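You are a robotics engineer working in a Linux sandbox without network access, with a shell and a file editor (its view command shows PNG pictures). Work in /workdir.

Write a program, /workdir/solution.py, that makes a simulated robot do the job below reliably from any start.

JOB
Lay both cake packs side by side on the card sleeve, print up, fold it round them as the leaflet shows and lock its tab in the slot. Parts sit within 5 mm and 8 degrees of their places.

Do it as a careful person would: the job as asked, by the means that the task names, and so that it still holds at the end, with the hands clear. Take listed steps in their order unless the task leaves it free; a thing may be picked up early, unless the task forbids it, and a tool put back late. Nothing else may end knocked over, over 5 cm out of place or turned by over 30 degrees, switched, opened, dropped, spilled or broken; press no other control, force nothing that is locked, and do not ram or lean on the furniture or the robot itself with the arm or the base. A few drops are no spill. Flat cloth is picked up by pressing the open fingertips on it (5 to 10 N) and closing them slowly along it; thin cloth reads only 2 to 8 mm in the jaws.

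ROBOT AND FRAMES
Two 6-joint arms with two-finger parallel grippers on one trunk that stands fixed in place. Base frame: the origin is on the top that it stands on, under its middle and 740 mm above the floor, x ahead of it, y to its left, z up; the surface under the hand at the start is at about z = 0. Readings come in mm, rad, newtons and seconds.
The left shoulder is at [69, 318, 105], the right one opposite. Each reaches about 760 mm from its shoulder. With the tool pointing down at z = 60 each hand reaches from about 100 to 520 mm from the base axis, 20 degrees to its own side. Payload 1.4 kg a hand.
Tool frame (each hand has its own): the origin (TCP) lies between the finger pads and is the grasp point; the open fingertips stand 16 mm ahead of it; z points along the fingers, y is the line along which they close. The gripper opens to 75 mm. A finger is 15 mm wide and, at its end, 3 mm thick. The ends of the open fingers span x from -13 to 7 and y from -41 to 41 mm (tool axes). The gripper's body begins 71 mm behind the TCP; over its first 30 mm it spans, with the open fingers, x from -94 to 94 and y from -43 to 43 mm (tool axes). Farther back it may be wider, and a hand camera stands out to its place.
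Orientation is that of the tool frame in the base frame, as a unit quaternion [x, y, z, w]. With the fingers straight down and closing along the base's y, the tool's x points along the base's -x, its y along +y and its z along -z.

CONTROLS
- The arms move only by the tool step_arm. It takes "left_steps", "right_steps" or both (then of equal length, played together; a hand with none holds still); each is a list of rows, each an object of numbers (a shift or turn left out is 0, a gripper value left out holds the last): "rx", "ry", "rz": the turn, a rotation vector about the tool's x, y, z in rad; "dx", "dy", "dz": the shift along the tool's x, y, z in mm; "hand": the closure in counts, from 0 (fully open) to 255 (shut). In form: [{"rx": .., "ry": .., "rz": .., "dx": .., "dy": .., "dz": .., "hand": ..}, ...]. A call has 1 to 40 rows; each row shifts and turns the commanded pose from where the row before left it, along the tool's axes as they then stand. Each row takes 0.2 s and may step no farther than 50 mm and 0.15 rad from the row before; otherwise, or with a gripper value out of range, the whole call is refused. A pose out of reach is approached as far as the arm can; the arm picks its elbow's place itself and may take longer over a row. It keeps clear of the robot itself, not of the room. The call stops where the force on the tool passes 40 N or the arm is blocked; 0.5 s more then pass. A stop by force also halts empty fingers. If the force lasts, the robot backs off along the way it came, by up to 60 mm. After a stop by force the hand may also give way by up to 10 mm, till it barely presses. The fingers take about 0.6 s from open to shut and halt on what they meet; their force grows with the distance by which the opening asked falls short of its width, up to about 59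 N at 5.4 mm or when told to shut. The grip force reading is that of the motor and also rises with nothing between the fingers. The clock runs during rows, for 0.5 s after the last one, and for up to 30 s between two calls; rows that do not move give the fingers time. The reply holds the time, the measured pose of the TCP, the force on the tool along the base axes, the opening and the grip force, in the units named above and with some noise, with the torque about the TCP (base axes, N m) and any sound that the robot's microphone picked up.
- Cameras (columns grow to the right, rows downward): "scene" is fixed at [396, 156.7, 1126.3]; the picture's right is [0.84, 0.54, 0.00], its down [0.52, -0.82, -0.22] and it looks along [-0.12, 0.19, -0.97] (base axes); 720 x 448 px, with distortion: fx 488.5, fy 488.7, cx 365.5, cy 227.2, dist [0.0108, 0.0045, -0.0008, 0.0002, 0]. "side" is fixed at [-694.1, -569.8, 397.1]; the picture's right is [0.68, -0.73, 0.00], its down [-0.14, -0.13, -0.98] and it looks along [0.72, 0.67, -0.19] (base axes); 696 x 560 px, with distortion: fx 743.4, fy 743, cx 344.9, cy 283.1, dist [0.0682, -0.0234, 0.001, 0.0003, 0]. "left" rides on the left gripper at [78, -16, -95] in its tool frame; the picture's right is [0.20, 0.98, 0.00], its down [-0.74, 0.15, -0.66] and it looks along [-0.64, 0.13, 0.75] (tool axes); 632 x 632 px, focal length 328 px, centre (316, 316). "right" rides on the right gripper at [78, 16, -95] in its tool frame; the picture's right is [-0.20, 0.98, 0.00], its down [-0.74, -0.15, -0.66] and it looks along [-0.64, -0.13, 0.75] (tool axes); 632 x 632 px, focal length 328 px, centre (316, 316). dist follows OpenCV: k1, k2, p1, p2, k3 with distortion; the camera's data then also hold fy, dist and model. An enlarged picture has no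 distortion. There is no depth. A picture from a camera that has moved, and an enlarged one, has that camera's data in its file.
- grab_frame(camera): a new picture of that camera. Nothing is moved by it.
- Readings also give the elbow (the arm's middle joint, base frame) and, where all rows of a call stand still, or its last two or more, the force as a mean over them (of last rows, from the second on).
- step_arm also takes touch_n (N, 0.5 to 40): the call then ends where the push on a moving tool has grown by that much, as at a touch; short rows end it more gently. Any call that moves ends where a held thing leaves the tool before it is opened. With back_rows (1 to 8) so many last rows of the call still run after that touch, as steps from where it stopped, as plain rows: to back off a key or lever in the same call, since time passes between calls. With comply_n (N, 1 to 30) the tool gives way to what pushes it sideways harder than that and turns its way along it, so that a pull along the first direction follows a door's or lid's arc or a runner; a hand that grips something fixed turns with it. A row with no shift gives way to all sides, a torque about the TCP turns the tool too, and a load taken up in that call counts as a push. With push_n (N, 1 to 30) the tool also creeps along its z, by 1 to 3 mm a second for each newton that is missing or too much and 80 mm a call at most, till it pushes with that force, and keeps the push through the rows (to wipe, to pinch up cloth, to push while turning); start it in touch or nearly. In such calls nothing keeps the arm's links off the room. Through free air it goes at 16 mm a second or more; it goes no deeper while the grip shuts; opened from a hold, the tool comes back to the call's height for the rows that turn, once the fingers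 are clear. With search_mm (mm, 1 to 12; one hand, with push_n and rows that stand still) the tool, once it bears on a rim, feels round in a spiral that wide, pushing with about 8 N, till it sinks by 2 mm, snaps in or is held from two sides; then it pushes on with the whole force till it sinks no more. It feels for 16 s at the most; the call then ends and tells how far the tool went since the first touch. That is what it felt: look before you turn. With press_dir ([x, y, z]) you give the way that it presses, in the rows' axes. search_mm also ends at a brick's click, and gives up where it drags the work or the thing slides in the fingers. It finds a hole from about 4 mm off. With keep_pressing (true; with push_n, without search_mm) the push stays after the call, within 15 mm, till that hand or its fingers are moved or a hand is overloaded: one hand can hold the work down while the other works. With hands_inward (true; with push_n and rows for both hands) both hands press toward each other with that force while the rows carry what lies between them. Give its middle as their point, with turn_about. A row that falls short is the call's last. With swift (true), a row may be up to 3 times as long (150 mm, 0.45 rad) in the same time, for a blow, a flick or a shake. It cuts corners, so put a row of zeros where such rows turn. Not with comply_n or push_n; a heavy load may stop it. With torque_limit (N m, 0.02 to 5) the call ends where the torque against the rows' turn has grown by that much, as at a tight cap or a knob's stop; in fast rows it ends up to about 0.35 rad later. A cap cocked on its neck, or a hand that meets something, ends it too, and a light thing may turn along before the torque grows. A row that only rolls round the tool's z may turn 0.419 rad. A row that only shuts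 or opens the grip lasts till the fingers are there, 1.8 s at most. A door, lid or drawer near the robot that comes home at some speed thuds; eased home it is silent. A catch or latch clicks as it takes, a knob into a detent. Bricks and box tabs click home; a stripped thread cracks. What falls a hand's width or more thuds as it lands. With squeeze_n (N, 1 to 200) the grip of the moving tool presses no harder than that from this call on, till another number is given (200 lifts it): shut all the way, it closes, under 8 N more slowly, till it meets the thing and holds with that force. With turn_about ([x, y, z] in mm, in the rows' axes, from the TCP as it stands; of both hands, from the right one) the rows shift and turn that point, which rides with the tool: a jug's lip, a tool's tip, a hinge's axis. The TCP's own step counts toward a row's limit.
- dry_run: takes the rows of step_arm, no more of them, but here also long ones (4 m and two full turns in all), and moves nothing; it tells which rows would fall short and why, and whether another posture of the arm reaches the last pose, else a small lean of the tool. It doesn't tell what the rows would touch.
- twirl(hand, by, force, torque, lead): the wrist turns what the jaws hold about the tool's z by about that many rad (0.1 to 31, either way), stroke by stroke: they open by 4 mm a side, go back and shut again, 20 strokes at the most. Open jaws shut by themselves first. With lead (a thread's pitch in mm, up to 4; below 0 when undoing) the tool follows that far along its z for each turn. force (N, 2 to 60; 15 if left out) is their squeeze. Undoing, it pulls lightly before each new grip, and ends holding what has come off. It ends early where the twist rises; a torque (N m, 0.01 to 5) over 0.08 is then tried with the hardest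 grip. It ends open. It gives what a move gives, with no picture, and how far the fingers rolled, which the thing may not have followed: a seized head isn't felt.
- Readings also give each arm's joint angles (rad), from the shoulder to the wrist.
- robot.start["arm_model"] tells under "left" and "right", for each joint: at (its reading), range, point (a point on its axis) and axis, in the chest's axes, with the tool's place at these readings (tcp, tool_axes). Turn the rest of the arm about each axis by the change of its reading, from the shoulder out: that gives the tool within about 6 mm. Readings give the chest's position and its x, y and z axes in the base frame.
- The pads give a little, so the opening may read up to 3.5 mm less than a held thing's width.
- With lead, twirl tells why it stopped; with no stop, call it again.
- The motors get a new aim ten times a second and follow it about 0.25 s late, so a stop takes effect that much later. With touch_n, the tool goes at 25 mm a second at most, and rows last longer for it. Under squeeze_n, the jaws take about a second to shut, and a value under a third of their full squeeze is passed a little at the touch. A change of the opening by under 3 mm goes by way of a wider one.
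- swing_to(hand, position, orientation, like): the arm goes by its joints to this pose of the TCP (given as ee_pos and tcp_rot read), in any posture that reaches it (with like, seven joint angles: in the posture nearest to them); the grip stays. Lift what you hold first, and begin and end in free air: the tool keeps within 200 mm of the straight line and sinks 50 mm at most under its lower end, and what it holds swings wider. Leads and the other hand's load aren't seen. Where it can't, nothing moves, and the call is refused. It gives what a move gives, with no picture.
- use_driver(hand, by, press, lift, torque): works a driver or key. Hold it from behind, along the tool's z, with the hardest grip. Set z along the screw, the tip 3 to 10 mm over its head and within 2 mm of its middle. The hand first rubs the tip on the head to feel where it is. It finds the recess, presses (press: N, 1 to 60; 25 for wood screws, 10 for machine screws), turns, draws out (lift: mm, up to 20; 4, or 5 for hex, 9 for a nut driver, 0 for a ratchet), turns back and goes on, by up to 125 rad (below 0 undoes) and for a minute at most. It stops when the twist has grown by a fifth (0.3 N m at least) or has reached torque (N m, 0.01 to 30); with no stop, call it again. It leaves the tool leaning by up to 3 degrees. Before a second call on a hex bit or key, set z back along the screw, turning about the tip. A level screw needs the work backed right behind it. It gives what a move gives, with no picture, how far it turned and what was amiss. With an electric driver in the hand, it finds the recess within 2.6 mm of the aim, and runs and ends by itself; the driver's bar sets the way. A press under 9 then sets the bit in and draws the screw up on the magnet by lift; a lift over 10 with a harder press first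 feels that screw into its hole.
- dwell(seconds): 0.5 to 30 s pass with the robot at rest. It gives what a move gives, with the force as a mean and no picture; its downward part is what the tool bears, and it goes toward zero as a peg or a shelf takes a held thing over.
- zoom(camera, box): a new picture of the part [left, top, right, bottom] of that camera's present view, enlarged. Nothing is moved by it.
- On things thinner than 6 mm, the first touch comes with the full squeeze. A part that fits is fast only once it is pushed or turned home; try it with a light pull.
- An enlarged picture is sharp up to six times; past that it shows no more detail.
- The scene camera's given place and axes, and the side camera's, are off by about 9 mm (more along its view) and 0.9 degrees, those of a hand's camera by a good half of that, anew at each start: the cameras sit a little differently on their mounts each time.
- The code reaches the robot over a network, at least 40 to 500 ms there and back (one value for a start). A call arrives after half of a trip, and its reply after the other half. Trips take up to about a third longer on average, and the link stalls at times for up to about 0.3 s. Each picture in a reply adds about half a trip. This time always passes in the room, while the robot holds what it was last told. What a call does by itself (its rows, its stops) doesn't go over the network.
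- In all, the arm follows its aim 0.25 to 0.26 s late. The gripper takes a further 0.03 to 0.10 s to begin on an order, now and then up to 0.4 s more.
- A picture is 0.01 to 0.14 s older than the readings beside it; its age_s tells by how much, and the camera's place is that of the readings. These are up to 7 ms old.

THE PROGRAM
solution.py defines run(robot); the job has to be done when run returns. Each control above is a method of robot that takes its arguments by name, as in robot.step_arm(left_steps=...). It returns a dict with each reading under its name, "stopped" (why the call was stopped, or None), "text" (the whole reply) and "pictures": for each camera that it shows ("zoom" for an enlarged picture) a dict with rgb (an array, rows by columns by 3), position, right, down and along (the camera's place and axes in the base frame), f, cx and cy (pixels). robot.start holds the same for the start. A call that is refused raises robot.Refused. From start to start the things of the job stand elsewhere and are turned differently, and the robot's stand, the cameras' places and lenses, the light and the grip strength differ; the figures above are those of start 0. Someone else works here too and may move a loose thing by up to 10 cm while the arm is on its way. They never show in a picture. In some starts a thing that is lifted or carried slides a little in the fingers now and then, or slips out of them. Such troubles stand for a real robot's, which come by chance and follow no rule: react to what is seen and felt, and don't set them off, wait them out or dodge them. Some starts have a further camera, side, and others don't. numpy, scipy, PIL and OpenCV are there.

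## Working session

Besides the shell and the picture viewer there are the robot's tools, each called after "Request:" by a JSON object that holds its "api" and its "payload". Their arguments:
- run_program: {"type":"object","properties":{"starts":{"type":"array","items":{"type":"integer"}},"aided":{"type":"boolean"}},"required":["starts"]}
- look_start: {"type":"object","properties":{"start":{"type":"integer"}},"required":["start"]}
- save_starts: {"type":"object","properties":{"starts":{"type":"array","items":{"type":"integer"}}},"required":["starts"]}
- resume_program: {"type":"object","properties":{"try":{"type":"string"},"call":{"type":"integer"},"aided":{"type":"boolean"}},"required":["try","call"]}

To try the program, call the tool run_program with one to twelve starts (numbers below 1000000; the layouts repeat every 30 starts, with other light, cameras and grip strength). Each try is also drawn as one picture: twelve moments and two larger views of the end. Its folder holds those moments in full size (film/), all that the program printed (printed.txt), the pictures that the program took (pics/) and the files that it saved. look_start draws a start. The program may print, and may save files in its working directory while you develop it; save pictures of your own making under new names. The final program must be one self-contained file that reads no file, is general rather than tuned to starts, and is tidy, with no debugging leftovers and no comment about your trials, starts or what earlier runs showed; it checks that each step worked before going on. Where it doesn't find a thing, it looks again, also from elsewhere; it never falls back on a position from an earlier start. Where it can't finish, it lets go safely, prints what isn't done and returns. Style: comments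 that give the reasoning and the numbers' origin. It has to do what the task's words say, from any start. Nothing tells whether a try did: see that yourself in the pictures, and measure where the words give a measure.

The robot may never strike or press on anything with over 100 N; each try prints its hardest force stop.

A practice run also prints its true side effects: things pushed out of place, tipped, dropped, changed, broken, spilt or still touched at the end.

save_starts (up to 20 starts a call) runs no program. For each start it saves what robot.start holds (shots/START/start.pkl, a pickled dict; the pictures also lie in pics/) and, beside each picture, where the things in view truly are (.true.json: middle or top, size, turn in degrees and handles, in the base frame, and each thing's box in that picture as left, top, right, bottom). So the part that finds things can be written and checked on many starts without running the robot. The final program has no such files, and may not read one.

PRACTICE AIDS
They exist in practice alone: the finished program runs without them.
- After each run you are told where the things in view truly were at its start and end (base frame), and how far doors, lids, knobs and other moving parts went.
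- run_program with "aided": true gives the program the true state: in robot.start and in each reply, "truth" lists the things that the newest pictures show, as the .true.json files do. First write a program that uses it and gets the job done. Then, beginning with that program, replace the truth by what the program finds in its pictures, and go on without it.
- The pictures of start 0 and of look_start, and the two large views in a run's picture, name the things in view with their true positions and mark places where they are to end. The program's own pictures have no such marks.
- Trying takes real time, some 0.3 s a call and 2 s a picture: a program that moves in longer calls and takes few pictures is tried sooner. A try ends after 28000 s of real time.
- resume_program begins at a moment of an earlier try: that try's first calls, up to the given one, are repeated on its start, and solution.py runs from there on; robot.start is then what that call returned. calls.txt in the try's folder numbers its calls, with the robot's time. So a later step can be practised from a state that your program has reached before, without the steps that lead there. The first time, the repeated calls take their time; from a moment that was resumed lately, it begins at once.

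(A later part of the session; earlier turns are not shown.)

```bash
cd /workdir; cp bak/solution_045.py solution.py; grep -n "plan \|> lock\|Setback" runs/045_start23/log.txt | cut -c1-200; sed -n '185,300p' runs/045_start23/log.txt | grep -v "^        T\[" | cut -c1-230
```

```text
24:plan [173.2 168.7] -178.0 -> [489.9 480.9] 119.0 room [-12.1  48.7] cam 1.0 len 1047 aside []
37:plan [278.8 215. ] -158.0 -> [489.8 480.7] 120.0 room [-47.4  48.5] cam 1.0 len 952 aside []
50:plan [402.4 274.4] -151.0 -> [490.  480.8] 119.0 room [-38.4  48.7] cam 1.0 len 729 aside []
63:plan [528.2 346.8] -149.0 -> [489.9 480.8] 119.0 room [-12.8  48.6] cam 1.0 len 577 aside []
76:plan [648.5 410.5] -155.0 -> [489.9 480.8] 119.0 room [-22.3  48.6] cam 1.0 len 438 aside []
89:plan [675.3 425.2] -174.0 -> [489.9 480.8] 119.0 room [-21.3  48.6] cam 1.0 len 340 aside []
102:plan [653.5 436. ] 164.0 -> [489.9 480.7] 119.0 room [-3616.     48.6] cam 1.0 len 285 aside []
115:plan [563.1 467.5] 145.0 -> [489.8 480.7] 120.0 room [-3616.     48.4] cam 1.0 len 125 aside []
128:plan [502.2 490.4] 130.0 -> [489.8 480.9] 119.0 room [-74.   48.7] cam 1.0 len 57 aside []
141:plan [494.  485.8] 123.0 -> [489.8 480.9] 120.0 room [43.5 48.6] cam 1.0 len 9 aside []
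204:170 > lock [931s]
228:Setback: the tab cannot be made out
234:216 > lock [1136s]
294:Setback: the tab did not lock
300:266 > lock [1334s]
360:Setback: the tab did not lock
366:315 > lock [1548s]
147 travel miss 9.6 lag [ -2.7  -8.7  47.9 -52.6 -10.    7. ] head [-1  1 -1  1  1  1] err [  3.8 -11.   47.9 -53.6 -13.2   4.7]
148 see hand [0, 1, 2] ok[0, 1, 2] no[] [24 52 60]/[24 53 60] 0.5s jump[-1.5 -1.3 -0.7] B[496 487 123] f[ 0  0 19] P(36.7,0.2,22/90) P(-31.1,1.4,49/90)
152 settle 8.7 -> 1.1 in 3
156 settle 2.2 -> 0.9 in 3
157 > release [894s]
159 < release B[-48.3  -1.   61.2] A[ 5.7 -0.9 61.3] w54.0 miss3.9 F[-1.8, -0.2, -0.8] T[482 494 124] f[0, 0, 17] P(-19.7,1.2,22/90) P(37.4,0.1,22/90)
160 see hand [0, 1, 2] ok[0, 1, 2] no[] [57 55 73]/[57 56 73] 0.4s jump[ 0.1 -0.3  1.4] B[496 487 123] f[ 0  0 19] P(36.8,0.3,22/90) P(-20.4,1.2,22/90)
160 < lay_packs B[-48.3  -1.4  62.7] A[ 5.7 -1.2 62.6] w54.0 miss3.9 FNone T[482 494 124] f[0, 0, 17] P(-19.7,1.2,22/90) P(37.4,0.1,22/90)
160 > snug_packs [901s]
161 travel miss 8.5 lag [ -1.8 -21.5  59.9 -55.6 -15.1   8. ] head [-1 -1  1 -1 -1  1] err [  4.3 -14.7  52.7 -48.6 -10.4   5.5]
161 > press [907s]
164 settle 8.7 -> 1.3 in 2
166 < press sunk 1.8 B[-29.6   1.   43.7] A[45.4  0.4 44.1] w75.0 miss0.5 F[1.1, 2.1, 4.9]
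169 travel miss 9.7 lag [  3.5  -0.4  38.6 -39.1  -5.6   3.6] head [ 1  1 -1  1  1 -1] err [  4.   -1.1  34.5 -35.2  -8.1   6.1]
170 see hand [0, 1, 2] ok[0, 1, 2] no[] [105  55  60]/[109  55  67] 1.5s jump[ 0.  -0.1  0. ] B[496 487 123] f[ 0  0 19] P(33.8,0.0,22/92) P(-14.8,1.4,22/90)
170 < snug_packs B[-52.4   1.   62.2] A[20.8  1.1 78.4] w75.0 miss9.7 FNone T[482 494 124] f[0, 0, 17] P(-16.9,1.8,22/90) P(33.8,0.1,22/91)
170 > lock [931s]
170 > crease [931s]
171 travel miss 14.5 lag [  1.4  16.4  41.6 -71.3 -13.9  20.3] head [-1  1 -1 -1 -1  1] err [  7.3  15.6  34.7 -59.9  -8.1  17.5]
173 see hand [0] ok[0] no[] [64  0  0]/[65  0  0] 0.4s jump[-2.3  1.3 -2.3] B[496 487 123] f[ 0  0 19] P(33.7,0.0,22/92) P(-14.8,1.4,22/90)
173 dbg ('astride', 62) B[263.4   3.5  41. ] A[280.8   3.6  22. ] w25.8 miss14.7 FNone T[482 494 124] f[0, 0, 17] P(-16.9,1.8,22/90) P(33.8,0.1,22/91)
177 settle 12.0 -> 1.1 in 3
179 dbg ('astride', 18) B[227.7   0.3  21.7] A[245.3   0.6   2.7] w25.9 miss8.8 FNone T[482 494 124] f[0, 0, 17] P(-16.9,1.8,22/90) P(33.8,0.1,22/91)
182 dbg ('pinched', 0) B[231.4  -0.7  24.9] A[232.3  -0.7  23.9] w1.3 miss8.4 FNone T[480 490 122] f[0, 0, 40] P(-14.7,1.0,22/91) P(35.5,0.2,22/91)
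195 dbg ('creased', 0) B[103.   -6.3 144.1] A[103.9  -6.4 145. ] w1.3 miss9.9 FNone T[499 483 123] f[30, 34, 69] P(-16.1,0.9,22/91) P(34.1,-0.7,22/91)
197 > see_folds [1037s]
198 travel miss 9.2 lag [ -2.1   7.3  33.  -39.2 -15.7   5.9] head [-1  1 -1  1 -1 -1] err [  3.2   4.7  22.7 -28.5 -10.    8. ]
199 see hand [0, 1, 2] ok[0, 1, 2] no[] [123  45  40]/[127  62  40] 0.8s jump[17.   8.9  0. ] B[512 478 123] f[26 35 69] P(26.4,0.4,22/90) P(-14.8,1.6,22/90)
199 < see_folds B[51.5 53.3 86.8] A[ 82.6  -1.8 127.1] w75.0 miss9.2 FNone T[499 483 123] f[26, 35, 68] P(-16.1,0.9,22/91) P(34.7,0.1,22/91)
199 < crease B[51.5 53.3 86.8] A[ 82.6  -1.8 127.1] w75.0 miss9.2 FNone T[499 483 123] f[26, 35, 68] P(-16.1,0.9,22/91) P(34.7,0.1,22/91)
200 travel miss 11.6 lag [ -1.1  15.6  39.5 -55.4 -16.2   7.2] head [-1  1  1 -1 -1 -1] err [  4.   13.   27.5 -37.4  -9.2   8.6]
204 settle 8.4 -> 1.8 in 2
209 > tuck_in [1089s]
210 see hand [0, 1, 2] ok[0] no[] [88 13  8]/[129  15   9] 1.1s jump[11.3 -2.1  1.6] B[515 470 123] f[69 96 79] P(26.1,2.1,22/90) P(-16.0,1.1,22/90)
210 dbg tab [-46.9  29.1 -46.5] true [-47.5  36.7] B[-43.1  -5.2  48. ] A[ 0.3 -4.8 71. ] w49.1 miss14.3 FNone T[507 471 123] f[51, 113, 58] P(-14.7,1.2,22/90) P(34.7,0.1,22/90)
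212 see hand [0, 1, 2] ok[] no[0, 2] [ 0 11  0]/[ 0 17  0] 2.2s jump[ 0.  0. -0.] B[515 470 123] f[69 96 79] P(26.1,2.1,22/90) P(-16.0,1.1,22/90)
Setback: the tab cannot be made out
212 > let_go [1105s]
214 < let_go B[-54.3  15.8  53.5] A[-4.3 15.7 81.6] w57.4 miss5.0 F[-2.5, -0.4, -0.5] T[495 484 120] f[55, 103, 58] P(-15.1,1.8,22/90) P(35.0,0.6,22/90)
215 travel miss 6.1 lag [ -3.4  -5.2  44.6 -39.7 -13.5   7.3] head [-1  1 -1  1 -1  1] err [  1.5  -8.6  33.6 -27.8  -6.6   3.6]
216 see hand [0, 1, 2] ok[0, 1, 2] no[] [158  54  69]/[163  55  69] 0.4s jump[-16.1  -2.1  -1.5] B[509 481 120] f[39 67 60] P(35.1,-1.4,22/89) P(-15.1,0.6,22/90)
216 > lock [1136s]
216 > crease [1136s]
216 < crease B[-65.2  62.  134.1] A[-13.   28.8 176.5] w75.0 miss6.1 FNone T[495 484 120] f[36, 69, 59] P(-15.1,1.8,22/90) P(35.0,0.6,22/90)
217 travel miss 8.3 lag [ -5.3   6.5  45.7 -56.9 -18.5  14.4] head [-1  1 -1  1 -1  1] err [ -0.5   3.4  30.1 -35.6 -10.6  10.6]
221 settle 7.0 -> 1.9 in 2
226 > tuck_in [1184s]
227 see hand [0, 1, 2] ok[0, 1, 2] no[] [99 26 24]/[119  28  25] 0.5s jump[-2.7 -2.4  0.7] B[505 481 121] f[74 95 74] P(35.1,-1.8,22/89) P(-15.7,0.1,22/89)
227 dbg tab [-52.5  22.5 -46.5] true [-53.4  27.2] B[-50.8  -2.8  38.3] A[-7.5 -3.  61.2] w49.0 miss2.7 FNone T[494 488 121] f[64, 105, 61] P(-15.1,2.1,22/90) P(35.0,-0.0,22/90)
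229 see hand [0, 1, 2] ok[0, 1, 2] no[] [95 24 26]/[115  25  28] 0.4s jump[-2.3  0.8  0. ] B[505 484 121] f[ 70 101  67] P(35.0,-1.5,22/89) P(-15.1,0.2,22/89)
229 dbg tab [-54.   20.7 -46.5] true [-55.4  23.5] B[-51.8  -2.4  35.6] A[-13.1  -2.7  58.8] w45.1 miss11.4 FNone T[493 489 121] f[67, 104, 61] P(-14.2,1.6,22/90) P(35.0,-0.0,22/90)
231 see hand [0, 1, 2] ok[0, 1, 2] no[] [107  19  24]/[111  20  26] 0.4s jump[-1.3  1.   0.4] B[504 485 122] f[ 74 101  61] P(35.1,-1.6,22/89) P(-14.8,0.2,22/89)
231 dbg tab [-58.9  16.6 -46.5] true [-57.6  16.3] B[-53.5  -2.8  31.6] A[-19.4  -3.2  55. ] w41.4 miss17.9 FNone T[493 491 122] f[73, 101, 62] P(-15.6,1.5,22/90) P(34.1,-0.1,22/90)
233 see hand [0, 1, 2] ok[0, 1, 2] no[] [105  21  20]/[108  22  21] 0.4s jump[-7.2  0.7 -0. ] B[501 491 122] f[82 99 64] P(35.4,-1.3,22/89) P(-14.6,0.3,22/90)
233 dbg tab [-58.8   2.5 -46.5] true [-57.7   2.4] B[-54.4  -2.8  23. ] A[-26.1  -2.9  46.1] w36.5 miss16.5 FNone T[489 498 122] f[82, 98, 66] P(-15.6,1.5,22/90) P(34.1,-0.1,22/90)
235 see hand [0, 1, 2] ok[0, 1, 2] no[] [102  22  21]/[106  22  21] 0.4s jump[-0.5  0.2 -0.1] B[502 492 122] f[82 99 65] P(35.6,-1.2,22/89) P(-14.3,0.4,22/90)
235 dbg tab [-58.7   2.7 -46.5] true [-57.6   2.3] B[-54.   -2.7  23.9] A[-25.6  -2.7  46.8] w36.5 miss14.9 FNone T[489 498 122] f[82, 98, 67] P(-15.6,1.5,22/90) P(34.1,-0.1,22/90)
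237 see hand [0, 1, 2] ok[0, 1, 2] no[] [104  21  21]/[107  22  22] 0.5s jump[ 0.  -0.2  0. ] B[501 492 122] f[82 99 65] P(35.5,-1.2,22/89) P(-14.2,0.4,22/90)
237 dbg tab [-58.6   2.7 -46.5] true [-57.7   2.5] B[-54.   -2.4  24.3] A[-25.7  -2.5  47.2] w36.4 miss12.8 FNone T[489 498 122] f[82, 98, 67] P(-15.6,1.5,22/90) P(34.7,0.7,22/90)
239 see hand [0, 1, 2] ok[0, 1, 2] no[] [106  23  20]/[108  24  20] 0.4s jump[ 0.1 -0.1 -0.1] B[502 492 121] f[82 99 65] P(35.8,-1.2,22/89) P(-14.6,0.6,22/90)
239 dbg tab [-58.5   2.7 -46.5] true [-57.5   2.3] B[-54.   -1.5  24.7] A[-25.7  -1.8  47.6] w36.4 miss10.8 FNone T[489 498 122] f[82, 98, 67] P(-15.1,2.3,22/90) P(34.7,0.7,22/90)
241 see hand [0, 1, 2] ok[0, 1, 2] no[] [102  26  18]/[105  26  20] 0.3s jump[-0.2 -0.7 -0.1] B[501 492 121] f[82 98 65] P(35.6,-1.1,22/90) P(-14.2,0.5,22/90)
241 dbg tab [-58.5   2.6 -46.5] true [-57.5   2.5] B[-53.9  -0.7  24.4] A[-25.6  -1.1  47.4] w36.4 miss8.2 FNone T[488 498 121] f[82, 98, 67] P(-15.6,1.2,22/90) P(34.1,0.5,22/90)
243 see hand [0, 1, 2] ok[0, 1, 2] no[] [103  26  22]/[105  27  23] 0.4s jump[-0.1 -0.1 -0.1] B[501 492 121] f[82 98 65] P(35.5,-1.1,22/90) P(-14.4,0.5,22/90)
243 dbg tab [-58.5   2.6 -46.5] true [-57.4   2.4] B[-53.7  -0.   24.5] A[-25.5  -0.4  47.5] w36.4 miss6.1 FNone T[488 498 121] f[82, 98, 67] P(-15.6,1.2,22/90) P(34.1,0.5,22/90)
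245 see hand [0, 1, 2] ok[0, 1, 2] no[] [102  28  22]/[105  28  23] 0.4s jump[-0.2 -0.3 -0.2] B[501 492 121] f[82 98 65] P(35.4,-1.1,22/90) P(-14.5,0.4,22/90)
245 dbg tab [-58.5   2.8 -46.5] true [-57.3   2.3] B[-53.1   0.7  25.2] A[-24.9   0.3  48.2] w36.4 miss4.9 FNone T[488 498 121] f[82, 98, 67] P(-15.1,2.1,22/90) P(34.1,0.5,22/90)
247 see hand [0, 1, 2] ok[0, 1, 2] no[] [101  22  22]/[107  23  23] 0.4s jump[-0.5  0.1 -0. ] B[501 492 121] f[83 98 67] P(35.4,-1.2,22/90) P(-14.7,0.5,22/90)
247 dbg tab [-57.6   2.6 -46.5] true [-56.4   2.4] B[-53.4   0.4  23.8] A[-29.   -0.   46.8] w33.5 miss2.6 FNone T[487 498 121] f[82, 98, 69] P(-14.7,0.7,22/90) P(34.5,-0.9,22/90)
249 see hand [0, 1, 2] ok[0, 1, 2] no[] [103  25  19]/[106  25  19] 0.4s jump[-0.  -0.1 -0.2] B[501 492 121] f[82 98 68] P(35.4,-1.1,22/90) P(-14.5,0.5,22/90)
249 dbg tab [-56.7   3.2 -46.5] true [-55.6   2.7] B[-54.4   1.1  24.1] A[-30.1   0.6  47.1] w33.5 miss1.9 FNone T[487 498 121] f[82, 98, 70] P(-14.7,0.7,22/90) P(35.0,-0.0,22/90)
251 see hand [0, 1, 2] ok[0, 1, 2] no[] [103  24  21]/[108  24  21] 0.3s jump[ 0.1 -0.2 -0.1] B[501 492 121] f[82 98 68] P(35.5,-1.2,22/89) P(-14.5,0.4,22/90)
251 dbg tab [-56.8   3.2 -46.5] true [-55.7   2.9] B[-52.8   1.3  24.4] A[-28.5   0.9  47.5] w33.5 miss2.5 FNone T[487 498 121] f[82, 98, 70] P(-14.7,0.7,22/90) P(35.0,-0.0,22/90)
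253 see hand [0, 1, 2] ok[0, 1, 2] no[] [104  23  21]/[106  24  21] 0.4s jump[-0.  -0.1 -0. ] B[501 492 121] f[82 98 68] P(35.4,-1.2,22/89) P(-14.5,0.3,22/89)
253 dbg tab [-56.8   3.2 -46.5] true [-55.7   2.9] B[-52.8   1.2  24.5] A[-28.5   0.8  47.6] w33.5 miss2.6 FNone T[487 498 121] f[82, 98, 70] P(-14.7,0.7,22/90) P(35.0,-0.0,22/90)
255 see hand [0, 1, 2] ok[0, 1, 2] no[] [103  24  23]/[106  24  23] 0.3s jump[ 0.   0.1 -0. ] B[501 492 121] f[82 98 68] P(35.5,-1.2,22/89) P(-14.3,0.4,22/90)
255 dbg tab [-56.8   3.2 -46.5] true [-55.7   2.9] B[-52.8   1.3  24.5] A[-28.5   0.9  47.5] w33.5 miss2.6 FNone T[487 498 121] f[82, 98, 70] P(-14.7,0.7,22/90) P(35.0,-0.0,22/90)
257 see hand [0, 1, 2] ok[0, 1, 2] no[] [106  23  22]/[109  24  23] 0.3s jump[ 0.1 -0.  -0. ] B[501 492 121] f[82 98 68] P(35.4,-1.2,22/90) P(-14.4,0.3,22/90)
257 dbg tab [-56.7   3.2 -46.5] true [-55.7   2.9] B[-52.7   1.3  24.5] A[-28.4   0.8  47.5] w33.5 miss2.6 FNone T[487 498 121] f[82, 98, 70] P(-14.7,0.7,22/90) P(35.0,-0.0,22/90)
258 < tuck_in B[-52.8   1.2  24.5] A[-28.5   0.8  47.5] w33.5 miss2.5 F[-1.1, 0.4, 0.6] T[487 498 121] f[82, 98, 70] P(-14.7,0.7,22/90) P(35.0,-0.0,22/90)
260 > see_folds [1306s]
261 travel miss 4.1 lag [ -4.5 -21.4  63.7 -50.6 -14.7   1.1] head [-1  1 -1  1 -1 -1] err [  0.3 -24.6  48.9 -30.6  -6.7   2. ]
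262 see hand [0, 1, 2] ok[0, 1, 2] no[] [113  37  52]/[119  37  52] 0.5s jump[2.1 1.3 0.2] B[502 492 121] f[48 69 63] P(35.6,-1.0,22/89) P(-14.7,0.5,22/90)
262 < see_folds B[-18.   44.9 162.6] A[ 51.6  36.8 189.2] w75.0 miss4.1 FNone T[487 498 121] f[48, 70, 60] P(-14.7,0.7,22/90) P(35.0,-0.0,22/90)
Setback: the tab did not lock
262 > let_go [1318s]
264 < let_go B[-13.7  74.6 197.4] A[ 56.   66.8 223.8] w75.0 miss7.4 F[-0.9, 0.2, -1.6] T[487 498 121] f[48, 70, 60] P(-14.7,0.7,22/90) P(35.0,-0.0,22/90)
265 travel miss 7.0 lag [ -6.1 -19.1  73.9 -59.3 -19.8  -2.6] head [-1  1 -1 -1 -1 -1] err [ -1.3 -21.1  57.  -40.  -11.3  -1.9]
266 see hand [0, 1, 2] ok[0, 1, 2] no[] [139  48  63]/[159  49  63] 0.7s jump[-1.2  0.2 -0.2] B[501 493 121] f[48 70 62] P(35.3,-0.3,22/90) P(-15.2,1.3,22/90)
266 > lock [1334s]
```

```bash
cd /workdir; for d in runs/042_* runs/045_*; do echo -n "$d: "; grep "travel miss" $d/log.txt | awk '{printf "%d ", $4+0.5}'; echo; done; grep -v "^        T\[\| see " runs/045_start23/log.txt | sed -n '60,125p' | cut -c1-200
```

```text
runs/042_start0: 2 6 3 3 2 6 2 1 2 2 3 2 3 1 2 0 2 4 2 2 2 2 
runs/042_start1: 2 2 2 3 1 6 4 2 1 3 2 2 1 1 3 1 3 2 4 2 5 2 4 3 4 1 5 3 4 1 2 2 2 4 2 1 
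runs/042_start10: 2 1 1 1 1 1 2 3 2 1 2 2 4 1 3 1 2 1 2 1 3 2 2 1 4 1 3 1 1 1 1 1 2 4 
runs/042_start11: 2 2 1 4 1 5 2 2 2 1 1 1 1 1 1 1 3 3 2 2 1 2 2 2 2 2 2 1 2 2 3 1 2 1 2 1 2 2 2 1 2 1 2 2 2 1 2 2 2 1 3 1 2 2 3 1 1 2 3 2 3 2 1 1 1 2 2 2 2 1 1 2 2 1 2 2 1 2 2 2 2 1 3 3 1 2 1 2 3 2 2 1 4 1 3 3 4 4 2 3 3 2 3 1 2 3 2 2 2 3 
runs/042_start12: 3 3 2 3 1 2 2 2 1 2 2 1 1 2 2 2 5 1 2 1 2 3 4 2 2 2 1 1 2 1 2 3 1 2 2 3 3 1 2 2 3 2 2 3 2 2 3 
runs/042_start4: 4 4 1 3 4 1 4 2 3 1 2 0 1 1 1 1 1 1 1 1 2 1 3 1 3 2 4 2 6 1 4 2 0 2 1 3 3 1 
runs/042_start6: 3 5 2 1 2 2 1 1 2 1 1 4 1 3 1 2 2 1 1 4 1 3 2 3 1 2 1 1 1 3 3 2 1 2 2 8 5 8 4 6 2 3 2 3 2 2 1 3 2 4 1 2 3 1 3 1 6 2 
runs/042_start7: 3 2 1 1 1 2 1 1 1 2 2 1 2 1 2 2 1 4 1 1 1 1 1 5 1 4 1 3 2 3 1 3 2 2 1 4 2 2 4 4 3 3 4 4 3 4 5 5 3 3 4 3 5 4 5 5 5 5 6 4 5 5 6 5 6 4 6 5 6 5 6 6 5 4 6 5 6 5 5 6 5 6 6 6 5 7 6 7 6 6 6 8 7 7 7 8 7 9 8 9 9 8 8 9 8 10 10 10 10 9 9 10 9 11 9 11 10 12 11 11 11 11 12 13 11 13 12 13 13 12 12 12 12 12 12 12 11 13 12 11 11 10 11 11 10 11 11 12 9 11 11 11 11 10 11 10 10 11 11 10 10 9 10 10 11 10 9 9 10 9 9 8 10 9 10 10 9 8 10 9 9 9 9 9 8 8 8 8 7 8 7 8 9 8 9 7 8 8 9 7 8 8 8 8 8 9 5 6 5 5 4 8 4 10 6 8 9 8 6 7 11 10 
runs/042_start8: 3 1 4 2 3 2 7 1 3 1 2 2 1 1 3 3 2 1 2 3 1 1 2 2 1 1 3 2 1 4 2 3 2 3 2 2 2 3 1 3 3 3 3 3 2 3 1 4 3 1 4 3 3 3 3 3 4 3 2 4 1 4 2 3 3 4 2 4 3 2 3 1 2 3 3 4 2 3 2 3 3 3 2 2 1 2 2 3 3 3 3 3 2 3 2 2 3 3 3 4 3 3 4 2 2 2 3 2 3 3 3 3 1 3 3 2 2 2 2 2 2 3 1 3 2 1 1 3 2 2 1 2 2 4 3 2 3 2 3 1 2 2 1 3 4 2 5 5 3 4 3 
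runs/042_start9: 2 3 2 3 2 2 3 5 2 2 2 2 3 2 3 2 2 3 1 3 1 2 1 2 
runs/045_start13: 3 2 2 6 3 3 2 1 1 2 5 3 5 3 5 3 4 3 3 1 3 1 2 1 4 1 5 2 3 2 2 1 2 2 
runs/045_start14: 2 3 2 1 3 3 5 2 2 2 2 2 1 2 2 2 1 1 2 0 3 1 2 1 2 3 1 1 2 2 3 1 1 1 1 1 2 
runs/045_start15: 4 5 1 2 1 6 3 1 1 1 3 2 2 3 4 1 3 5 5 3 5 3 2 2 3 4 2 1 
runs/045_start16: 3 3 3 5 2 2 2 6 4 1 6 8 5 9 7 3 2 4 1 2 2 1 3 2 2 4 3 1 2 3 2 2 1 3 2 2 2 3 1 2 1 1 2 1 2 1 1 3 1 2 1 3 1 1 3 1 2 1 1 
runs/045_start17: 3 5 6 5 4 3 4 1 3 1 2 1 3 2 7 6 1 2 4 4 4 3 2 1 3 2 2 2 7 2 1 1 3 2 3 2 
runs/045_start18: 2 3 2 4 3 2 4 1 0 1 2 1 1 2 0 2 1 2 3 3 2 1 2 2 1 1 1 4 
runs/045_start19: 2 5 4 3 3 1 4 2 4 3 3 4 4 2 3 3 2 2 1 2 2 2 2 2 3 2 2 2 4 5 4 3 2 2 5 3 3 3 2 2 2 1 
runs/045_start20: 1 3 2 1 1 3 2 2 1 1 1 1 1 1 1 2 3 3 2 2 1 1 2 1 2 1 2 
runs/045_start21: 3 1 2 1 1 1 3 1 36 53 38 39 30 33 20 29 17 25 22 58 43 42 42 42 
runs/045_start22: 3 2 3 1 3 4 2 1 1 1 1 2 6 2 1 5 1 1 1 3 2 3 2 3 2 4 1 2 
runs/045_start23: 3 2 1 2 2 2 1 2 2 0 2 1 5 3 2 3 2 4 1 3 2 4 0 1 3 2 0 1 10 9 10 15 9 12 6 8 4 7 10 5 6 10 3 11 
runs/045_start24: 2 2 0 2 1 3 2 1 1 1 1 2 2 2 2 4 5 2 5 1 2 2 2 2 4 3 3 2 2 3 3 3 2 3 
66 < press sunk -0.2 B[115.3 -27.1   1.8] A[146.2  26.7   1.8] w62.0 miss0.3 F[1.6, 1.0, 9.8]
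67 dbg stroke [ 30.    7.9 -35.4] read [ 34.8   0.1 -34.8] true [ 20.6 -14.2 -22. ] N12 way32 B[115.2 -27.    2.3] A[146.1  26.7   2.5] w62.0 miss9.0 F[-0.6, -3.4, 5.8] T[642 446 164] f[0, 0, 20] P(36
69 travel miss 1.8 lag [-4.8  5.9 -3.7 -8.2  6.1  8.8] head [-1  1 -1 -1  1  1] err [ 3.3  3.1 -0.6 -2.7  2.6  8.2]
70 < slide B[148.4 -68.1  55.4] A[193.8  -9.   46.7] w75.0 miss1.8 FNone T[642 444 164] f[0, 0, 20] P(361.2,224.2,20/29) P(265.8,103.3,20/105)
plan [653.5 436. ] 164.0 -> [489.9 480.7] 119.0 room [-3616.     48.6] cam 1.0 len 285 aside []
70 > slide [546s]
71 travel miss 4.3 lag [ -2.6  -2.1 -10.    3.9   3.1   7.4] head [-1 -1  1 -1  1  1] err [  5.1   3.9 -17.4   9.7  -0.7   6.1]
72 > press [573s]
76 settle 2.7 -> 1.8 in 3
78 < press sunk -1.3 B[134.7  -0.8   0.7] A[196.6  -0.8   0.7] w61.9 miss0.9 F[0.6, -0.1, 9.2]
79 dbg stroke [107.9  -3.2 -23.5] read [114.8  -3.1 -23. ] true [ 96.8  -7.6 -18. ] N12 way48 B[134.6  -0.8   2. ] A[196.5  -0.8   3.4] w61.9 miss7.6 F[2.5, -1.6, 9.5] T[551 478 146] f[0, 0, 9] P(179.
81 travel miss 1.0 lag [ -0.2 -12.3  13.1  -5.2  -2.7   1.9] head [ 1 -1  1  1 -1 -1] err [ 0.9 -7.   7.8 -8.4  2.5  6.4]
82 < slide B[94.  57.3 56.5] A[165.5  35.   51.5] w75.0 miss1.0 FNone T[551 477 146] f[0, 0, 16] P(180.3,301.3,20/47) P(127.0,156.8,20/123)
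plan [563.1 467.5] 145.0 -> [489.8 480.7] 120.0 room [-3616.     48.4] cam 1.0 len 125 aside []
82 > slide [616s]
83 travel miss 3.3 lag [ -1.3   0.5  11.5 -10.9   0.4  -3.2] head [ 1  1 -1 -1  1  1] err [-0.2 -2.8 14.8 -6.  -3.3 -5. ]
84 > press [626s]
86 settle 1.7 -> 1.1 in 1
88 < press sunk -0.2 B[66.1 -1.2  1.6] A[128.   -1.    1.9] w61.9 miss0.6 F[-0.7, -1.0, 8.4]
89 dbg stroke [ 67.4  31.5 -25.2] read [ 71.7  30.4 -24.6] true [ 63.7  16.4 -16. ] N12 way0 B[65.9 -1.2  2.1] A[128.   -1.    3.7] w62.2 miss5.0 F[-0.6, -3.7, 7.4] T[489 499 130] f[0, 0, 17] P(33.6,3
91 travel miss 2.0 lag [ 1.  -6.8  1.9  1.1 -4.6 -2.4] head [ 1 -1  1  1 -1 -1] err [ 2.1 -0.3 -4.3 -1.   0.3  1.2]
92 < slide B[57.6 46.  59.7] A[131.   30.9  58.3] w75.0 miss2.0 FNone T[490 499 130] f[0, 0, 17] P(34.2,306.8,20/63) P(22.8,153.2,20/139)
plan [502.2 490.4] 130.0 -> [489.8 480.9] 119.0 room [-74.   48.7] cam 1.0 len 57 aside []
92 > slide [658s]
93 travel miss 4.0 lag [-2.7  3.2  9.4 -9.   6.7  4. ] head [-1  1 -1 -1  1  1] err [ 4.4  0.3 11.1 -3.7  3.4  2.6]
94 > press [668s]
95 settle 1.4 -> 1.4 in 0
97 < press sunk -0.2 B[66.6  0.4  1.7] A[128.5   0.8   1.8] w61.9 miss1.2 F[0.3, -0.7, 9.1]
98 dbg stroke [  0.5  15.6 -10.1] read [ 3.9 13.1 -9.9] true [ 0.7  8.6 -6. ] N12 way0 B[66.4  0.4  1.1] A[128.6   0.8   2.3] w62.2 miss4.1 F[-3.7, -5.4, 8.4] T[482 494 124] f[0, 0, 17] P(1.6,299.3,20
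100 travel miss 0.4 lag [-0.2 -5.4  3.7  2.4 -3.1 -1.6] head [ 1 -1  1  1 -1 -1] err [ 0.7  1.2 -2.2  0.5  1.8  1.8]
101 < slide B[49.1 38.7 59.8] A[123.9  33.   58.7] w75.0 miss0.4 FNone T[482 494 124] f[0, 0, 17] P(1.6,299.3,20/69) P(6.3,145.3,20/145)
plan [494.  485.8] 123.0 -> [489.8 480.9] 120.0 room [43.5 48.6] cam 1.0 len 9 aside []
101 < bring_sleeve B[49.1 38.7 59.8] A[123.9  33.   58.7] w75.0 miss0.4 FNone T[482 494 124] f[0, 0, 17] P(1.6,299.3,20/69) P(6.3,145.3,20/145)
101 > lay_packs [695s]
101 > pick_up [695s]
102 travel miss 1.3 lag [  0.4 -11.7  15.6 -14.6   2.9   5.4] head [ 1 -1  1 -1  1  1] err [ 1.2 -5.3  9.9 -8.9 -0.9  3.8]
104 settle 1.5 -> 1.5 in 0
105 settle 1.8 -> 1.8 in 0
107 < pick_up B[ -7.2 126.3  47.5] A[ 20.  167.2  47.9] w49.1 miss3.5 F[0.5, 0.0, -1.0] T[482 494 124] f[0, 0, 17] P(1.6,299.3,20/69) P(8.0,147.8,44/145)
108 travel miss 2.7 lag [-3.8 -1.2  4.8 -8.1  2.1  4.5] head [-1  1 -1  1  1 -1] err [  2.9  -4.2   5.4 -10.2  -1.5   7.7]
112 settle 3.2 -> 1.0 in 2
116 settle 3.1 -> 1.3 in 3
117 > release [761s]
119 < release B[ 4.3  0.2 58.1] A[66.5  1.3 58. ] w62.2 miss2.4 F[-3.1, -1.6, -1.2] T[482 494 124] f[0, 0, 17] P(1.6,299.3,20/69) P(37.4,0.1,22/90)
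120 > pick_up [768s]
120 < pick_up B[ 5.4  0.2 58.9] A[67.6  1.3 58.6] w62.2 miss2.4 FNone T[482 494 124] f[0, 0, 17] P(1.6,299.3,20/69) P(37.4,0.1,22/90)
120 > pick_up [774s]
121 travel miss 1.9 lag [ 2.3  0.7  5.5 -8.8  1.6  9. ] head [ 1 -1  1 -1  1  1] err [ 3.   7.5 -0.7 -2.9 -1.9  7.2]
123 settle 1.4 -> 1.4 in 0
124 settle 2.0 -> 2.0 in 0
126 < pick_up B[-26.2 307.3  48.7] A[ 20.1 290.8  48.5] w49.1 miss0.6 F[-1.1, 0.2, -1.6] T[482 494 124] f[0, 0, 17] P(0.5,297.6,43/69 tilt1) P(37.4,0.1,22/90)
127 travel miss 0.2 lag [-0.   2.2  6.5  1.5  4.  -1.6] head [ 1  1  1  1  1 -1] err [ 0.5 -0.5  0.4  0.4  0.6  0.8]
129 settle 0.6 -> 0.6 in 0
133 settle 1.1 -> 1.1 in 3
134 > release [825s]
136 < release B[-33.3 302.   57. ] A[ 23.5 276.6  57.1] w62.2 miss2.2 F[-0.1, 0.0, 0.3] T[482 494 124] f[0, 0, 17] P(-1.5,285.7,20/65) P(37.4,0.1,22/90)
137 > pick_up [831s]
138 travel miss 1.4 lag [ -1.3  -3.3   9.7 -11.4  -0.1  -5.2] head [ 1 -1  1 -1  1 -1] err [-0.8  2.8  3.2 -4.9 -3.5 -2.9]
140 settle 1.7 -> 1.7 in 0
144 settle 3.3 -> 3.2 in 3
146 < pick_up B[-24.1 296.3  50.2] A[ 20.4 275.7  50.5] w49.1 miss2.3 F[-0.3, -0.5, -2.0] T[482 494 124] f[0, 0, 17] P(-1.5,285.7,44/65 tilt1) P(37.4,0.1,22/90)
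147 travel miss 9.6 lag [ -2.7  -8.7  47.9 -52.6 -10.    7. ] head [-1  1 -1  1  1  1] err [  3.8 -11.   47.9 -53.6 -13.2   4.7]
152 settle 8.7 -> 1.1 in 3
156 settle 2.2 -> 0.9 in 3
157 > release [894s]
159 < release B[-48.3  -1.   61.2] A[ 5.7 -0.9 61.3] w54.0 miss3.9 F[-1.8, -0.2, -0.8] T[482 494 124] f[0, 0, 17] P(-19.7,1.2,22/90) P(37.4,0.1,22/90)
```

```bash
cd /workdir; sed -n 1,62p src/b_things.py; sed -n '300,420p' runs/045_start23/log.txt | grep -v "^        T\[\| see " | cut -c1-200 | awk 'NR<12 || NR>22'
```

```text
# ---------------------------------------------------------------------------- the things

# The sleeve's frame lies under the middle of its base panel, with x toward the hinges.
# Its panels are base, side wall, top and tab wall; all sizes are measured on the parts.
PANELS = np.array([121.0, 43.6, 106.9, 41.0])
CARD_WIDTH, CARD = 80.0, 2.0
FLAT_FOLDS = rad([0.0, 0.0, 20.0])      # the tab wall comes slightly raised
SLEEVE_ENDS = (-60.5, 252.0)
SLOT, TAB = -46.5, 3.0                  # the 4 mm slot's middle, and the tab's length
PACK = np.array([120.0, 50.0, 40.0])
PACK_PLACES = np.array([32.5, -17.5])   # touching, between the side wall and the slot

# Sleeve and packs as six boxes, and the thing (0 sleeve, 1 and 2 packs) that each belongs to.
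BOX_HALF = np.array([[length, CARD_WIDTH, CARD] for length in PANELS] + [PACK, PACK]) / 2
BOX_THING = np.array([0, 0, 0, 0, 1, 2])
GREEN, YELLOW = 0, 1
BOX_COLOUR = np.minimum(BOX_THING, YELLOW)
CORNERS = grid([-1, 1], [-1, 1], [-1, 1])

# The leaflet is a 420 x 306 mm sheet that leans at 60 degrees; its stand reaches 193 mm back.
# Its frame lies at the middle of the lower edge, with y pointing to the back.
LEAFLET_FACE = turn(X, rad(60))
LEAFLET_CORNERS = np.array([[-210, 0, 0], [210, 0, 0], [210, 306, 0], [-210, 306, 0]])
# Spots of the print (across, up the sheet) that are green, yellow and blank.
LEAFLET_PRINT = (
    [(90, 42), (165, 42), (90, 90), (165, 90), (127, 67), (-25, 93), (-59, 51), (-66, 88),
     (12, 97), (-152, 194), (-180, 183), (-124, 206), (165, 213), (-179, 64), (73, 181)],
    [(110, 110), (155, 110), (110, 21), (155, 21), (1, 51), (-25, 44), (28, 60), (-75, 197),
     (-17, 261)],
    [(58, 70), (195, 77), (-152, 140), (-52, 155), (141, 158), (-159, 233), (41, 246),
     (-152, 22), (41, 291), (141, 255), (35, 20), (-105, 110)])


def panel_frames(folds):
    """The middles of the four panels in the sleeve's frame, for three hinge angles."""
    T = shift(np.zeros(folds.shape[:-1]), 0, CARD / 2)
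    frames = [T]
    for i in range(3):
        T = T @ shift(PANELS[i] / 2) @ turn(Y, -folds[..., i]) @ shift(PANELS[i + 1] / 2)
        frames.append(T)
    return np.stack(frames, -3)


def leaflet_distance(points, leaflet):
    """Distance from the wedge that the leaflet and its stand take up."""
    x, y, z = np.moveaxis(placed(inv(flat(leaflet)), points), -1, 0)
    beside = np.abs(x) - 210
    before = np.maximum(np.maximum(z * 0.5 - y * 0.866, y - 193), z - 265)
    return np.where((beside > 0) & (before > 0), np.hypot(beside, before),
                    np.maximum(beside, before))


# ------------------------------------------------------------------------------ pictures

class Picture:
    """A camera's picture, its lens and its colours as they differ from the table's."""

    def __init__(self, data):
        self.given = shift(*data['position'])
        axes = np.array([data['right'], data['down'], data['along']]).T
266 > lock [1334s]
266 > crease [1334s]
266 < crease B[-13.5  58.7 162.3] A[ 56.2  48.7 188. ] w75.0 miss7.0 FNone T[487 498 121] f[48, 70, 60] P(-14.7,0.7,22/90) P(35.0,-0.0,22/90)
267 travel miss 10.0 lag [ -1.6  -7.3  50.9 -56.4 -15.    8.2] head [-1 -1  1 -1 -1  1] err [  3.2   0.3  33.3 -25.1  -5.8   3.9]
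270 settle 6.4 -> 1.9 in 1
275 > tuck_in [1381s]
276 dbg tab [-49.5  21.4 -46.5] true [-51.5  23.1] B[-48.8  -0.5  38. ] A[-5.  -0.5 60.7] w49.3 miss2.6 FNone T[487 499 121] f[71, 99, 72] P(-15.6,1.2,22/90) P(34.1,0.5,22/90)
278 dbg tab [-52.1  17.  -46.5] true [-53.9  18.2] B[-50.6  -3.1  34.5] A[-9.1 -3.  57.6] w47.5 miss9.6 FNone T[487 500 121] f[73, 99, 69] P(-14.2,1.6,22/90) P(35.0,-0.0,22/90)
280 dbg tab [-54.1   6.3 -46.5] true [-53.3   5.9] B[-51.9  -4.6  28.8] A[-15.7  -4.6  51.2] w42.6 miss12.0 FNone T[486 501 121] f[81, 98, 73] P(-15.6,1.2,22/90) P(35.0,-0.0,22/90)
282 dbg tab [-51.6   2.6 -46.5] true [-50.7   2.1] B[-49.6  -4.3  26.5] A[-18.2  -3.9  48.8] w38.5 miss10.8 FNone T[486 501 121] f[82, 98, 77] P(-14.7,0.7,22/90) P(35.0,-0.0,22/90)
284 dbg tab [-51.4   2.7 -46.5] true [-50.6   2.1] B[-49.6  -2.3  26.7] A[-18.4  -2.2  49.2] w38.5 miss7.6 FNone T[485 502 121] f[82, 97, 77] P(-15.1,2.1,22/90) P(35.0,-0.0,22/90)
307 < tuck_in B[-48.    0.4  27.6] A[-23.9   0.2  50.4] w33.2 miss2.0 F[0.1, -0.9, 0.5] T[482 506 120] f[82, 96, 83] P(-15.6,0.9,22/90) P(34.5,-0.3,22/90)
309 > see_folds [1521s]
310 travel miss 4.6 lag [ -1.7 -21.3  67.8 -50.6 -11.7   6.5] head [-1  1 -1  1 -1  1] err [  3.  -22.3  47.  -26.6  -2.2   2.1]
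311 < see_folds B[-17.   43.9 163.4] A[ 52.9  36.3 189.4] w75.0 miss4.6 FNone T[482 506 120] f[48, 70, 57] P(-15.6,0.9,22/90) P(34.5,-0.3,22/90)
Setback: the tab did not lock
311 > let_go [1531s]
313 < let_go B[-14.4  74.4 195.8] A[ 55.4  67.  222.3] w75.0 miss5.9 F[0.2, 0.9, -0.8] T[482 506 120] f[48, 70, 57] P(-15.6,0.9,22/90) P(34.5,-0.3,22/90)
314 travel miss 5.6 lag [ -4.8 -17.1  69.  -59.2 -15.    2.6] head [-1  1 -1 -1 -1 -1] err [ -0.3 -17.1  46.7 -35.4  -5.3   3.4]
315 > lock [1548s]
315 > crease [1548s]
315 < crease B[-14.9  59.3 161.1] A[ 55.   48.9 186.5] w75.0 miss5.6 FNone T[482 506 120] f[48, 70, 57] P(-15.6,0.9,22/90) P(34.5,-0.3,22/90)
316 travel miss 10.1 lag [ -3.5   3.6  47.6 -54.7 -18.4  11. ] head [-1  1  1 -1 -1 -1] err [  1.1   4.3  26.7 -18.7  -8.6  11.7]
320 settle 7.2 -> 0.9 in 2
325 > tuck_in [1591s]
326 dbg tab [-53.3  18.3 -46.5] true [-52.6  17.7] B[-49.5   1.6  34.7] A[-6.1  1.6 57.8] w49.1 miss3.0 FNone T[482 507 120] f[74, 98, 72] P(-14.3,1.3,22/90) P(35.0,0.6,22/90)
328 dbg tab [-52.3  12.4 -46.5] true [-51.4  11.8] B[-49.9  -1.8  32.7] A[-11.   -1.5  55.5] w45.1 miss5.4 FNone T[482 508 120] f[78, 96, 76] P(-15.1,1.8,22/90) P(35.0,0.6,22/90)
330 dbg tab [-51.1   2.7 -46.5] true [-50.2   2.2] B[-49.2  -1.4  26. ] A[-15.   -1.   48.9] w41.2 miss3.4 FNone T[481 509 120] f[82, 97, 78] P(-15.1,1.8,22/90) P(35.0,0.6,22/90)
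332 dbg tab [-51.    2.7 -46.5] true [-50.2   2.2] B[-49.1  -0.7  26.3] A[-14.9  -0.3  49.3] w41.2 miss1.4 FNone T[480 509 120] f[82, 97, 78] P(-15.6,0.9,22/90) P(34.5,-0.3,22/90)
334 dbg tab [-50.8   2.7 -46.5] true [-50.    2.2] B[-49.4   0.1  26.2] A[-15.3   0.5  49.2] w41.2 miss2.1 FNone T[480 510 120] f[82, 97, 78] P(-15.1,1.8,22/90) P(34.5,-0.3,22/90)
336 dbg tab [-47.7   2.3 -46.5] true [-46.8   2.1] B[-47.7   1.1  27.5] A[-18.1   1.3  50. ] w37.2 miss2.0 FNone T[479 512 120] f[82, 97, 83] P(-15.1,1.8,22/90) P(34.5,-0.3,22/90)
338 dbg tab [-47.1   2.5 -46.5] true [-46.2   2.3] B[-47.    2.4  28.4] A[-17.4   2.5  50.9] w37.2 miss3.7 FNone T[479 512 120] f[82, 97, 84] P(-15.1,1.8,22/90) P(34.5,-0.3,22/90)
    339 heard: click
339 < tuck_in B[-47.2   2.2  24.3] A[-17.4   2.2  46.9] w37.4 miss5.1 F[-2.5, -0.2, 3.2] T[479 512 120] f[83, 97, 82] P(-15.1,1.8,22/90) P(34.5,-0.3,22/90)
341 > see_folds [1650s]
342 travel miss 3.3 lag [ -5.5 -25.9  62.7 -49.  -14.1  -0.3] head [-1 -1 -1  1 -1 -1] err [ -1.  -18.3  36.5 -22.8  -3.9  -0.3]
343 < see_folds B[-58.6  42.9 146.8] A[ 10.4  35.5 175.2] w75.0 miss3.3 FNone T[479 512 120] f[83, 97, 82] P(-15.1,1.8,22/90) P(34.5,-0.3,22/90)
343 < lock B[-58.6  42.9 146.8] A[ 10.4  35.5 175.2] w75.0 miss3.3 FNone T[479 512 120] f[83, 97, 82] P(-15.1,1.8,22/90) P(34.5,-0.3,22/90)
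344 travel miss 10.5 lag [ -9.7 -51.9 103.6 -63.7 -10.7   1.1] head [-1 -1 -1  1  1 -1] err [ -5.1 -43.9  80.1 -27.  -12.7   1.1]
Both packs are in the sleeve, and its tab is locked.
END 344 calls 1666s T[479 512 120] f[83, 97, 82] P(-15.1,1.8,22/90) P(34.5,-0.3,22/90) | B[493 505 120] f[82 97 82] P(34.9,-0.6,22/90) P(-14.7,0.8,22/90)
```

```bash
cd /workdir; grep -n -B12 -A8 "not to be found" runs/045_start16/log.txt | cut -c1-200 | head -80
```

```text
3-room leaflet [368.8 100.2] -121.0 edges [682.5  70.8 421.5 633.2] offsets [0. 0. 0. 0. 0. 0.] shift [0. 0. 0.] true leaflet [376.7 110.4]
4-2 see scene [0] ok[0] no[] [380   0   0]/[384   0   0] 1.3s jump[12.4  1.   0. ] B[ 264  236 -150] f[ 0  0 20] P(346.4,73.9,20/150) P(346.4,73.9,20/150)
5-        T[ 266  244 -150] f[0, 0, 20] P(-165.9,-173.3,20/92) P(-370.6,14.2,20/63)
6-2 see scene [1] ok[1] no[] [ 0 96  0]/[ 0 96  0] 0.4s jump[-0.1 -4.5  0. ] B[ 266  232 -150] f[ 0  0 20] P(-366.6,13.1,20/64) P(346.2,69.4,20/150)
7-        T[ 266  244 -150] f[0, 0, 20] P(-165.9,-173.3,20/92) P(-370.6,14.2,20/63)
8-3 travel miss 3.4 lag [ 2.   8.4 -6.2  2.   5.7 -2.4] head [ 1  1 -1 -1  1  1] err [ 1.   9.4 -4.7  7.5 10.4 -5.3]
9-5 travel miss 2.6 lag [ -2.8  13.  -16.9   5.3   8.3   4.3] head [-1  1 -1 -1  1  1] err [ -0.5   4.3 -12.6   7.2   8.1   3.9]
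10-7 travel miss 5.4 lag [-4.2 -1.   5.6 -5.5 -2.6  2.9] head [-1 -1  1 -1  1 -1] err [-1.7 -5.1 20.6 -5.8 -5.4  3.6]
11-9 travel miss 2.4 lag [-4.   4.6  4.8 -3.9 -0.4  5.3] head [-1  1 -1 -1  1  1] err [-1.  -6.1 13.2 -2.6 -1.9  3.7]
12-11 travel miss 2.4 lag [ -7.6 -10.1   6.5  -4.8  -4.5   2.1] head [-1 -1 -1 -1 -1 -1] err [-4.3 -8.5 11.3 -2.4 -4.  -0.2]
13-13 travel miss 1.7 lag [  1.5  -1.9  22.8 -10.7  -3.1   1.8] head [ 1  1  1 -1 -1  1] err [ -0.5 -10.3  17.9  -8.3   0.7  -0.8]
14-15 travel miss 5.8 lag [-9.4 -8.1 12.  -5.3 -6.9  9.7] head [-1 -1 -1 -1  1  1] err [-5.3 -2.2 16.1 -1.  -8.   7.3]
15:Setback: a pack is not to be found
16-16 > let_go [97s]
17-17 < let_go B[ 297.  -436.9  611.4] A[ 332.  -393.6  661.7] w75.0 miss5.8 F[0.0, 0.2, 0.6] T[ 266  244 -150] f[0, 0, 20] P(-165.9,-173.3,20/92) P(-370.6,14.2,20/63)
18-18 travel miss 4.3 lag [-1.3  6.3  7.8 -3.3 -6.3 -0.3] head [ 1  1 -1 -1  1  1] err [-3.1  0.3  8.9  0.7 -6.1 -3.9]
19-20 travel miss 0.8 lag [ 1.4  5.   0.3 -0.8 -1.8  1.5] head [ 1  1 -1 -1  1 -1] err [ 0.6 -1.4 -0.1  2.8 -0.8 -0.7]
20-22 travel miss 5.7 lag [-0.5 -9.   9.9 -3.3 -3.7 -0.7] head [ 1  1 -1 -1  1 -1] err [ -1.5 -15.2   9.5   0.1  -2.6  -2.7]
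21-24 travel miss 7.9 lag [  3.2 -19.7  19.  -15.2   1.5  -1. ] head [ 1 -1  1  1  1  1] err [  2.5 -13.7   6.  -12.    2.9  -4.1]
22-26 travel miss 5.1 lag [  3.  -12.7   5.4  -3.4   0.3   2.2] head [ 1 -1  1 -1 -1  1] err [ 1.9 -1.5 -9.5 -0.   3.7 -0.4]
23-28 travel miss 9.0 lag [ 5.9  2.  -2.8 -3.6  8.9 -7.7] head [ 1  1  1 -1  1 -1] err [  4.6  -2.8 -15.4   0.8  10.   -9. ]
24-30 travel miss 6.9 lag [  0.7  -0.5   7.3 -11.1   1.7   4.4] head [ 1 -1 -1 -1  1  1] err [-1.2  9.4  5.5 -6.7  2.   1.9]
25-32 travel miss 2.7 lag [ 11.2   4.5 -10.   -0.5  11.9  -9.3] head [ 1 -1  1 -1 -1 -1] err [  9.4  10.9 -19.8   4.6  14.3  -8.8]
26:Setback: a pack is not to be found
27-33 > let_go [188s]
28-34 < let_go B[ -2.1 202.9 609.9] A[ 53.7 239.7 575.9] w75.0 miss2.3 F[0.1, -0.3, -0.9] T[ 266  244 -150] f[0, 0, 20] P(-165.9,-173.3,20/92) P(-370.6,14.2,20/63)
29-35 travel miss 2.1 lag [-0.5 10.1 -6.5  4.3  5.3 -0.1] head [-1  1  1 -1  1  1] err [  4.5   5.5 -13.3   8.9   5.4  -2.8]
30-37 travel miss 3.5 lag [ 0.4  2.9 -3.8  3.6  2.1  6.9] head [-1  1 -1  1 -1  1] err [ 4.7  0.  -6.7 17.7  1.   4.5]
31-39 travel miss 0.7 lag [-3.2 -5.8 -5.6  6.9  1.7  0.6] head [-1 -1  1  1  1  1] err [  0.5   3.6 -10.6  12.8   1.3  -2.3]
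32-41 travel miss 2.0 lag [ -4.3 -13.2   5.6   5.2  -2.    4.3] head [-1 -1  1  1  1  1] err [-0.6 -5.5  2.2  6.9 -2.4  1.7]
33-43 travel miss 2.3 lag [-3.9 -9.2 10.2 -4.3 -1.8  8.3] head [-1 -1 -1  1  1 -1] err [-0.1 -2.1  8.5 -4.3 -2.1 10.1]
34-45 travel miss 1.2 lag [ 2.8 -3.5  1.6  6.3 -2.7  2.7] head [ 1 -1  1  1 -1  1] err [ 0.1  2.6 -1.9  5.7 -4.  -0.1]
```

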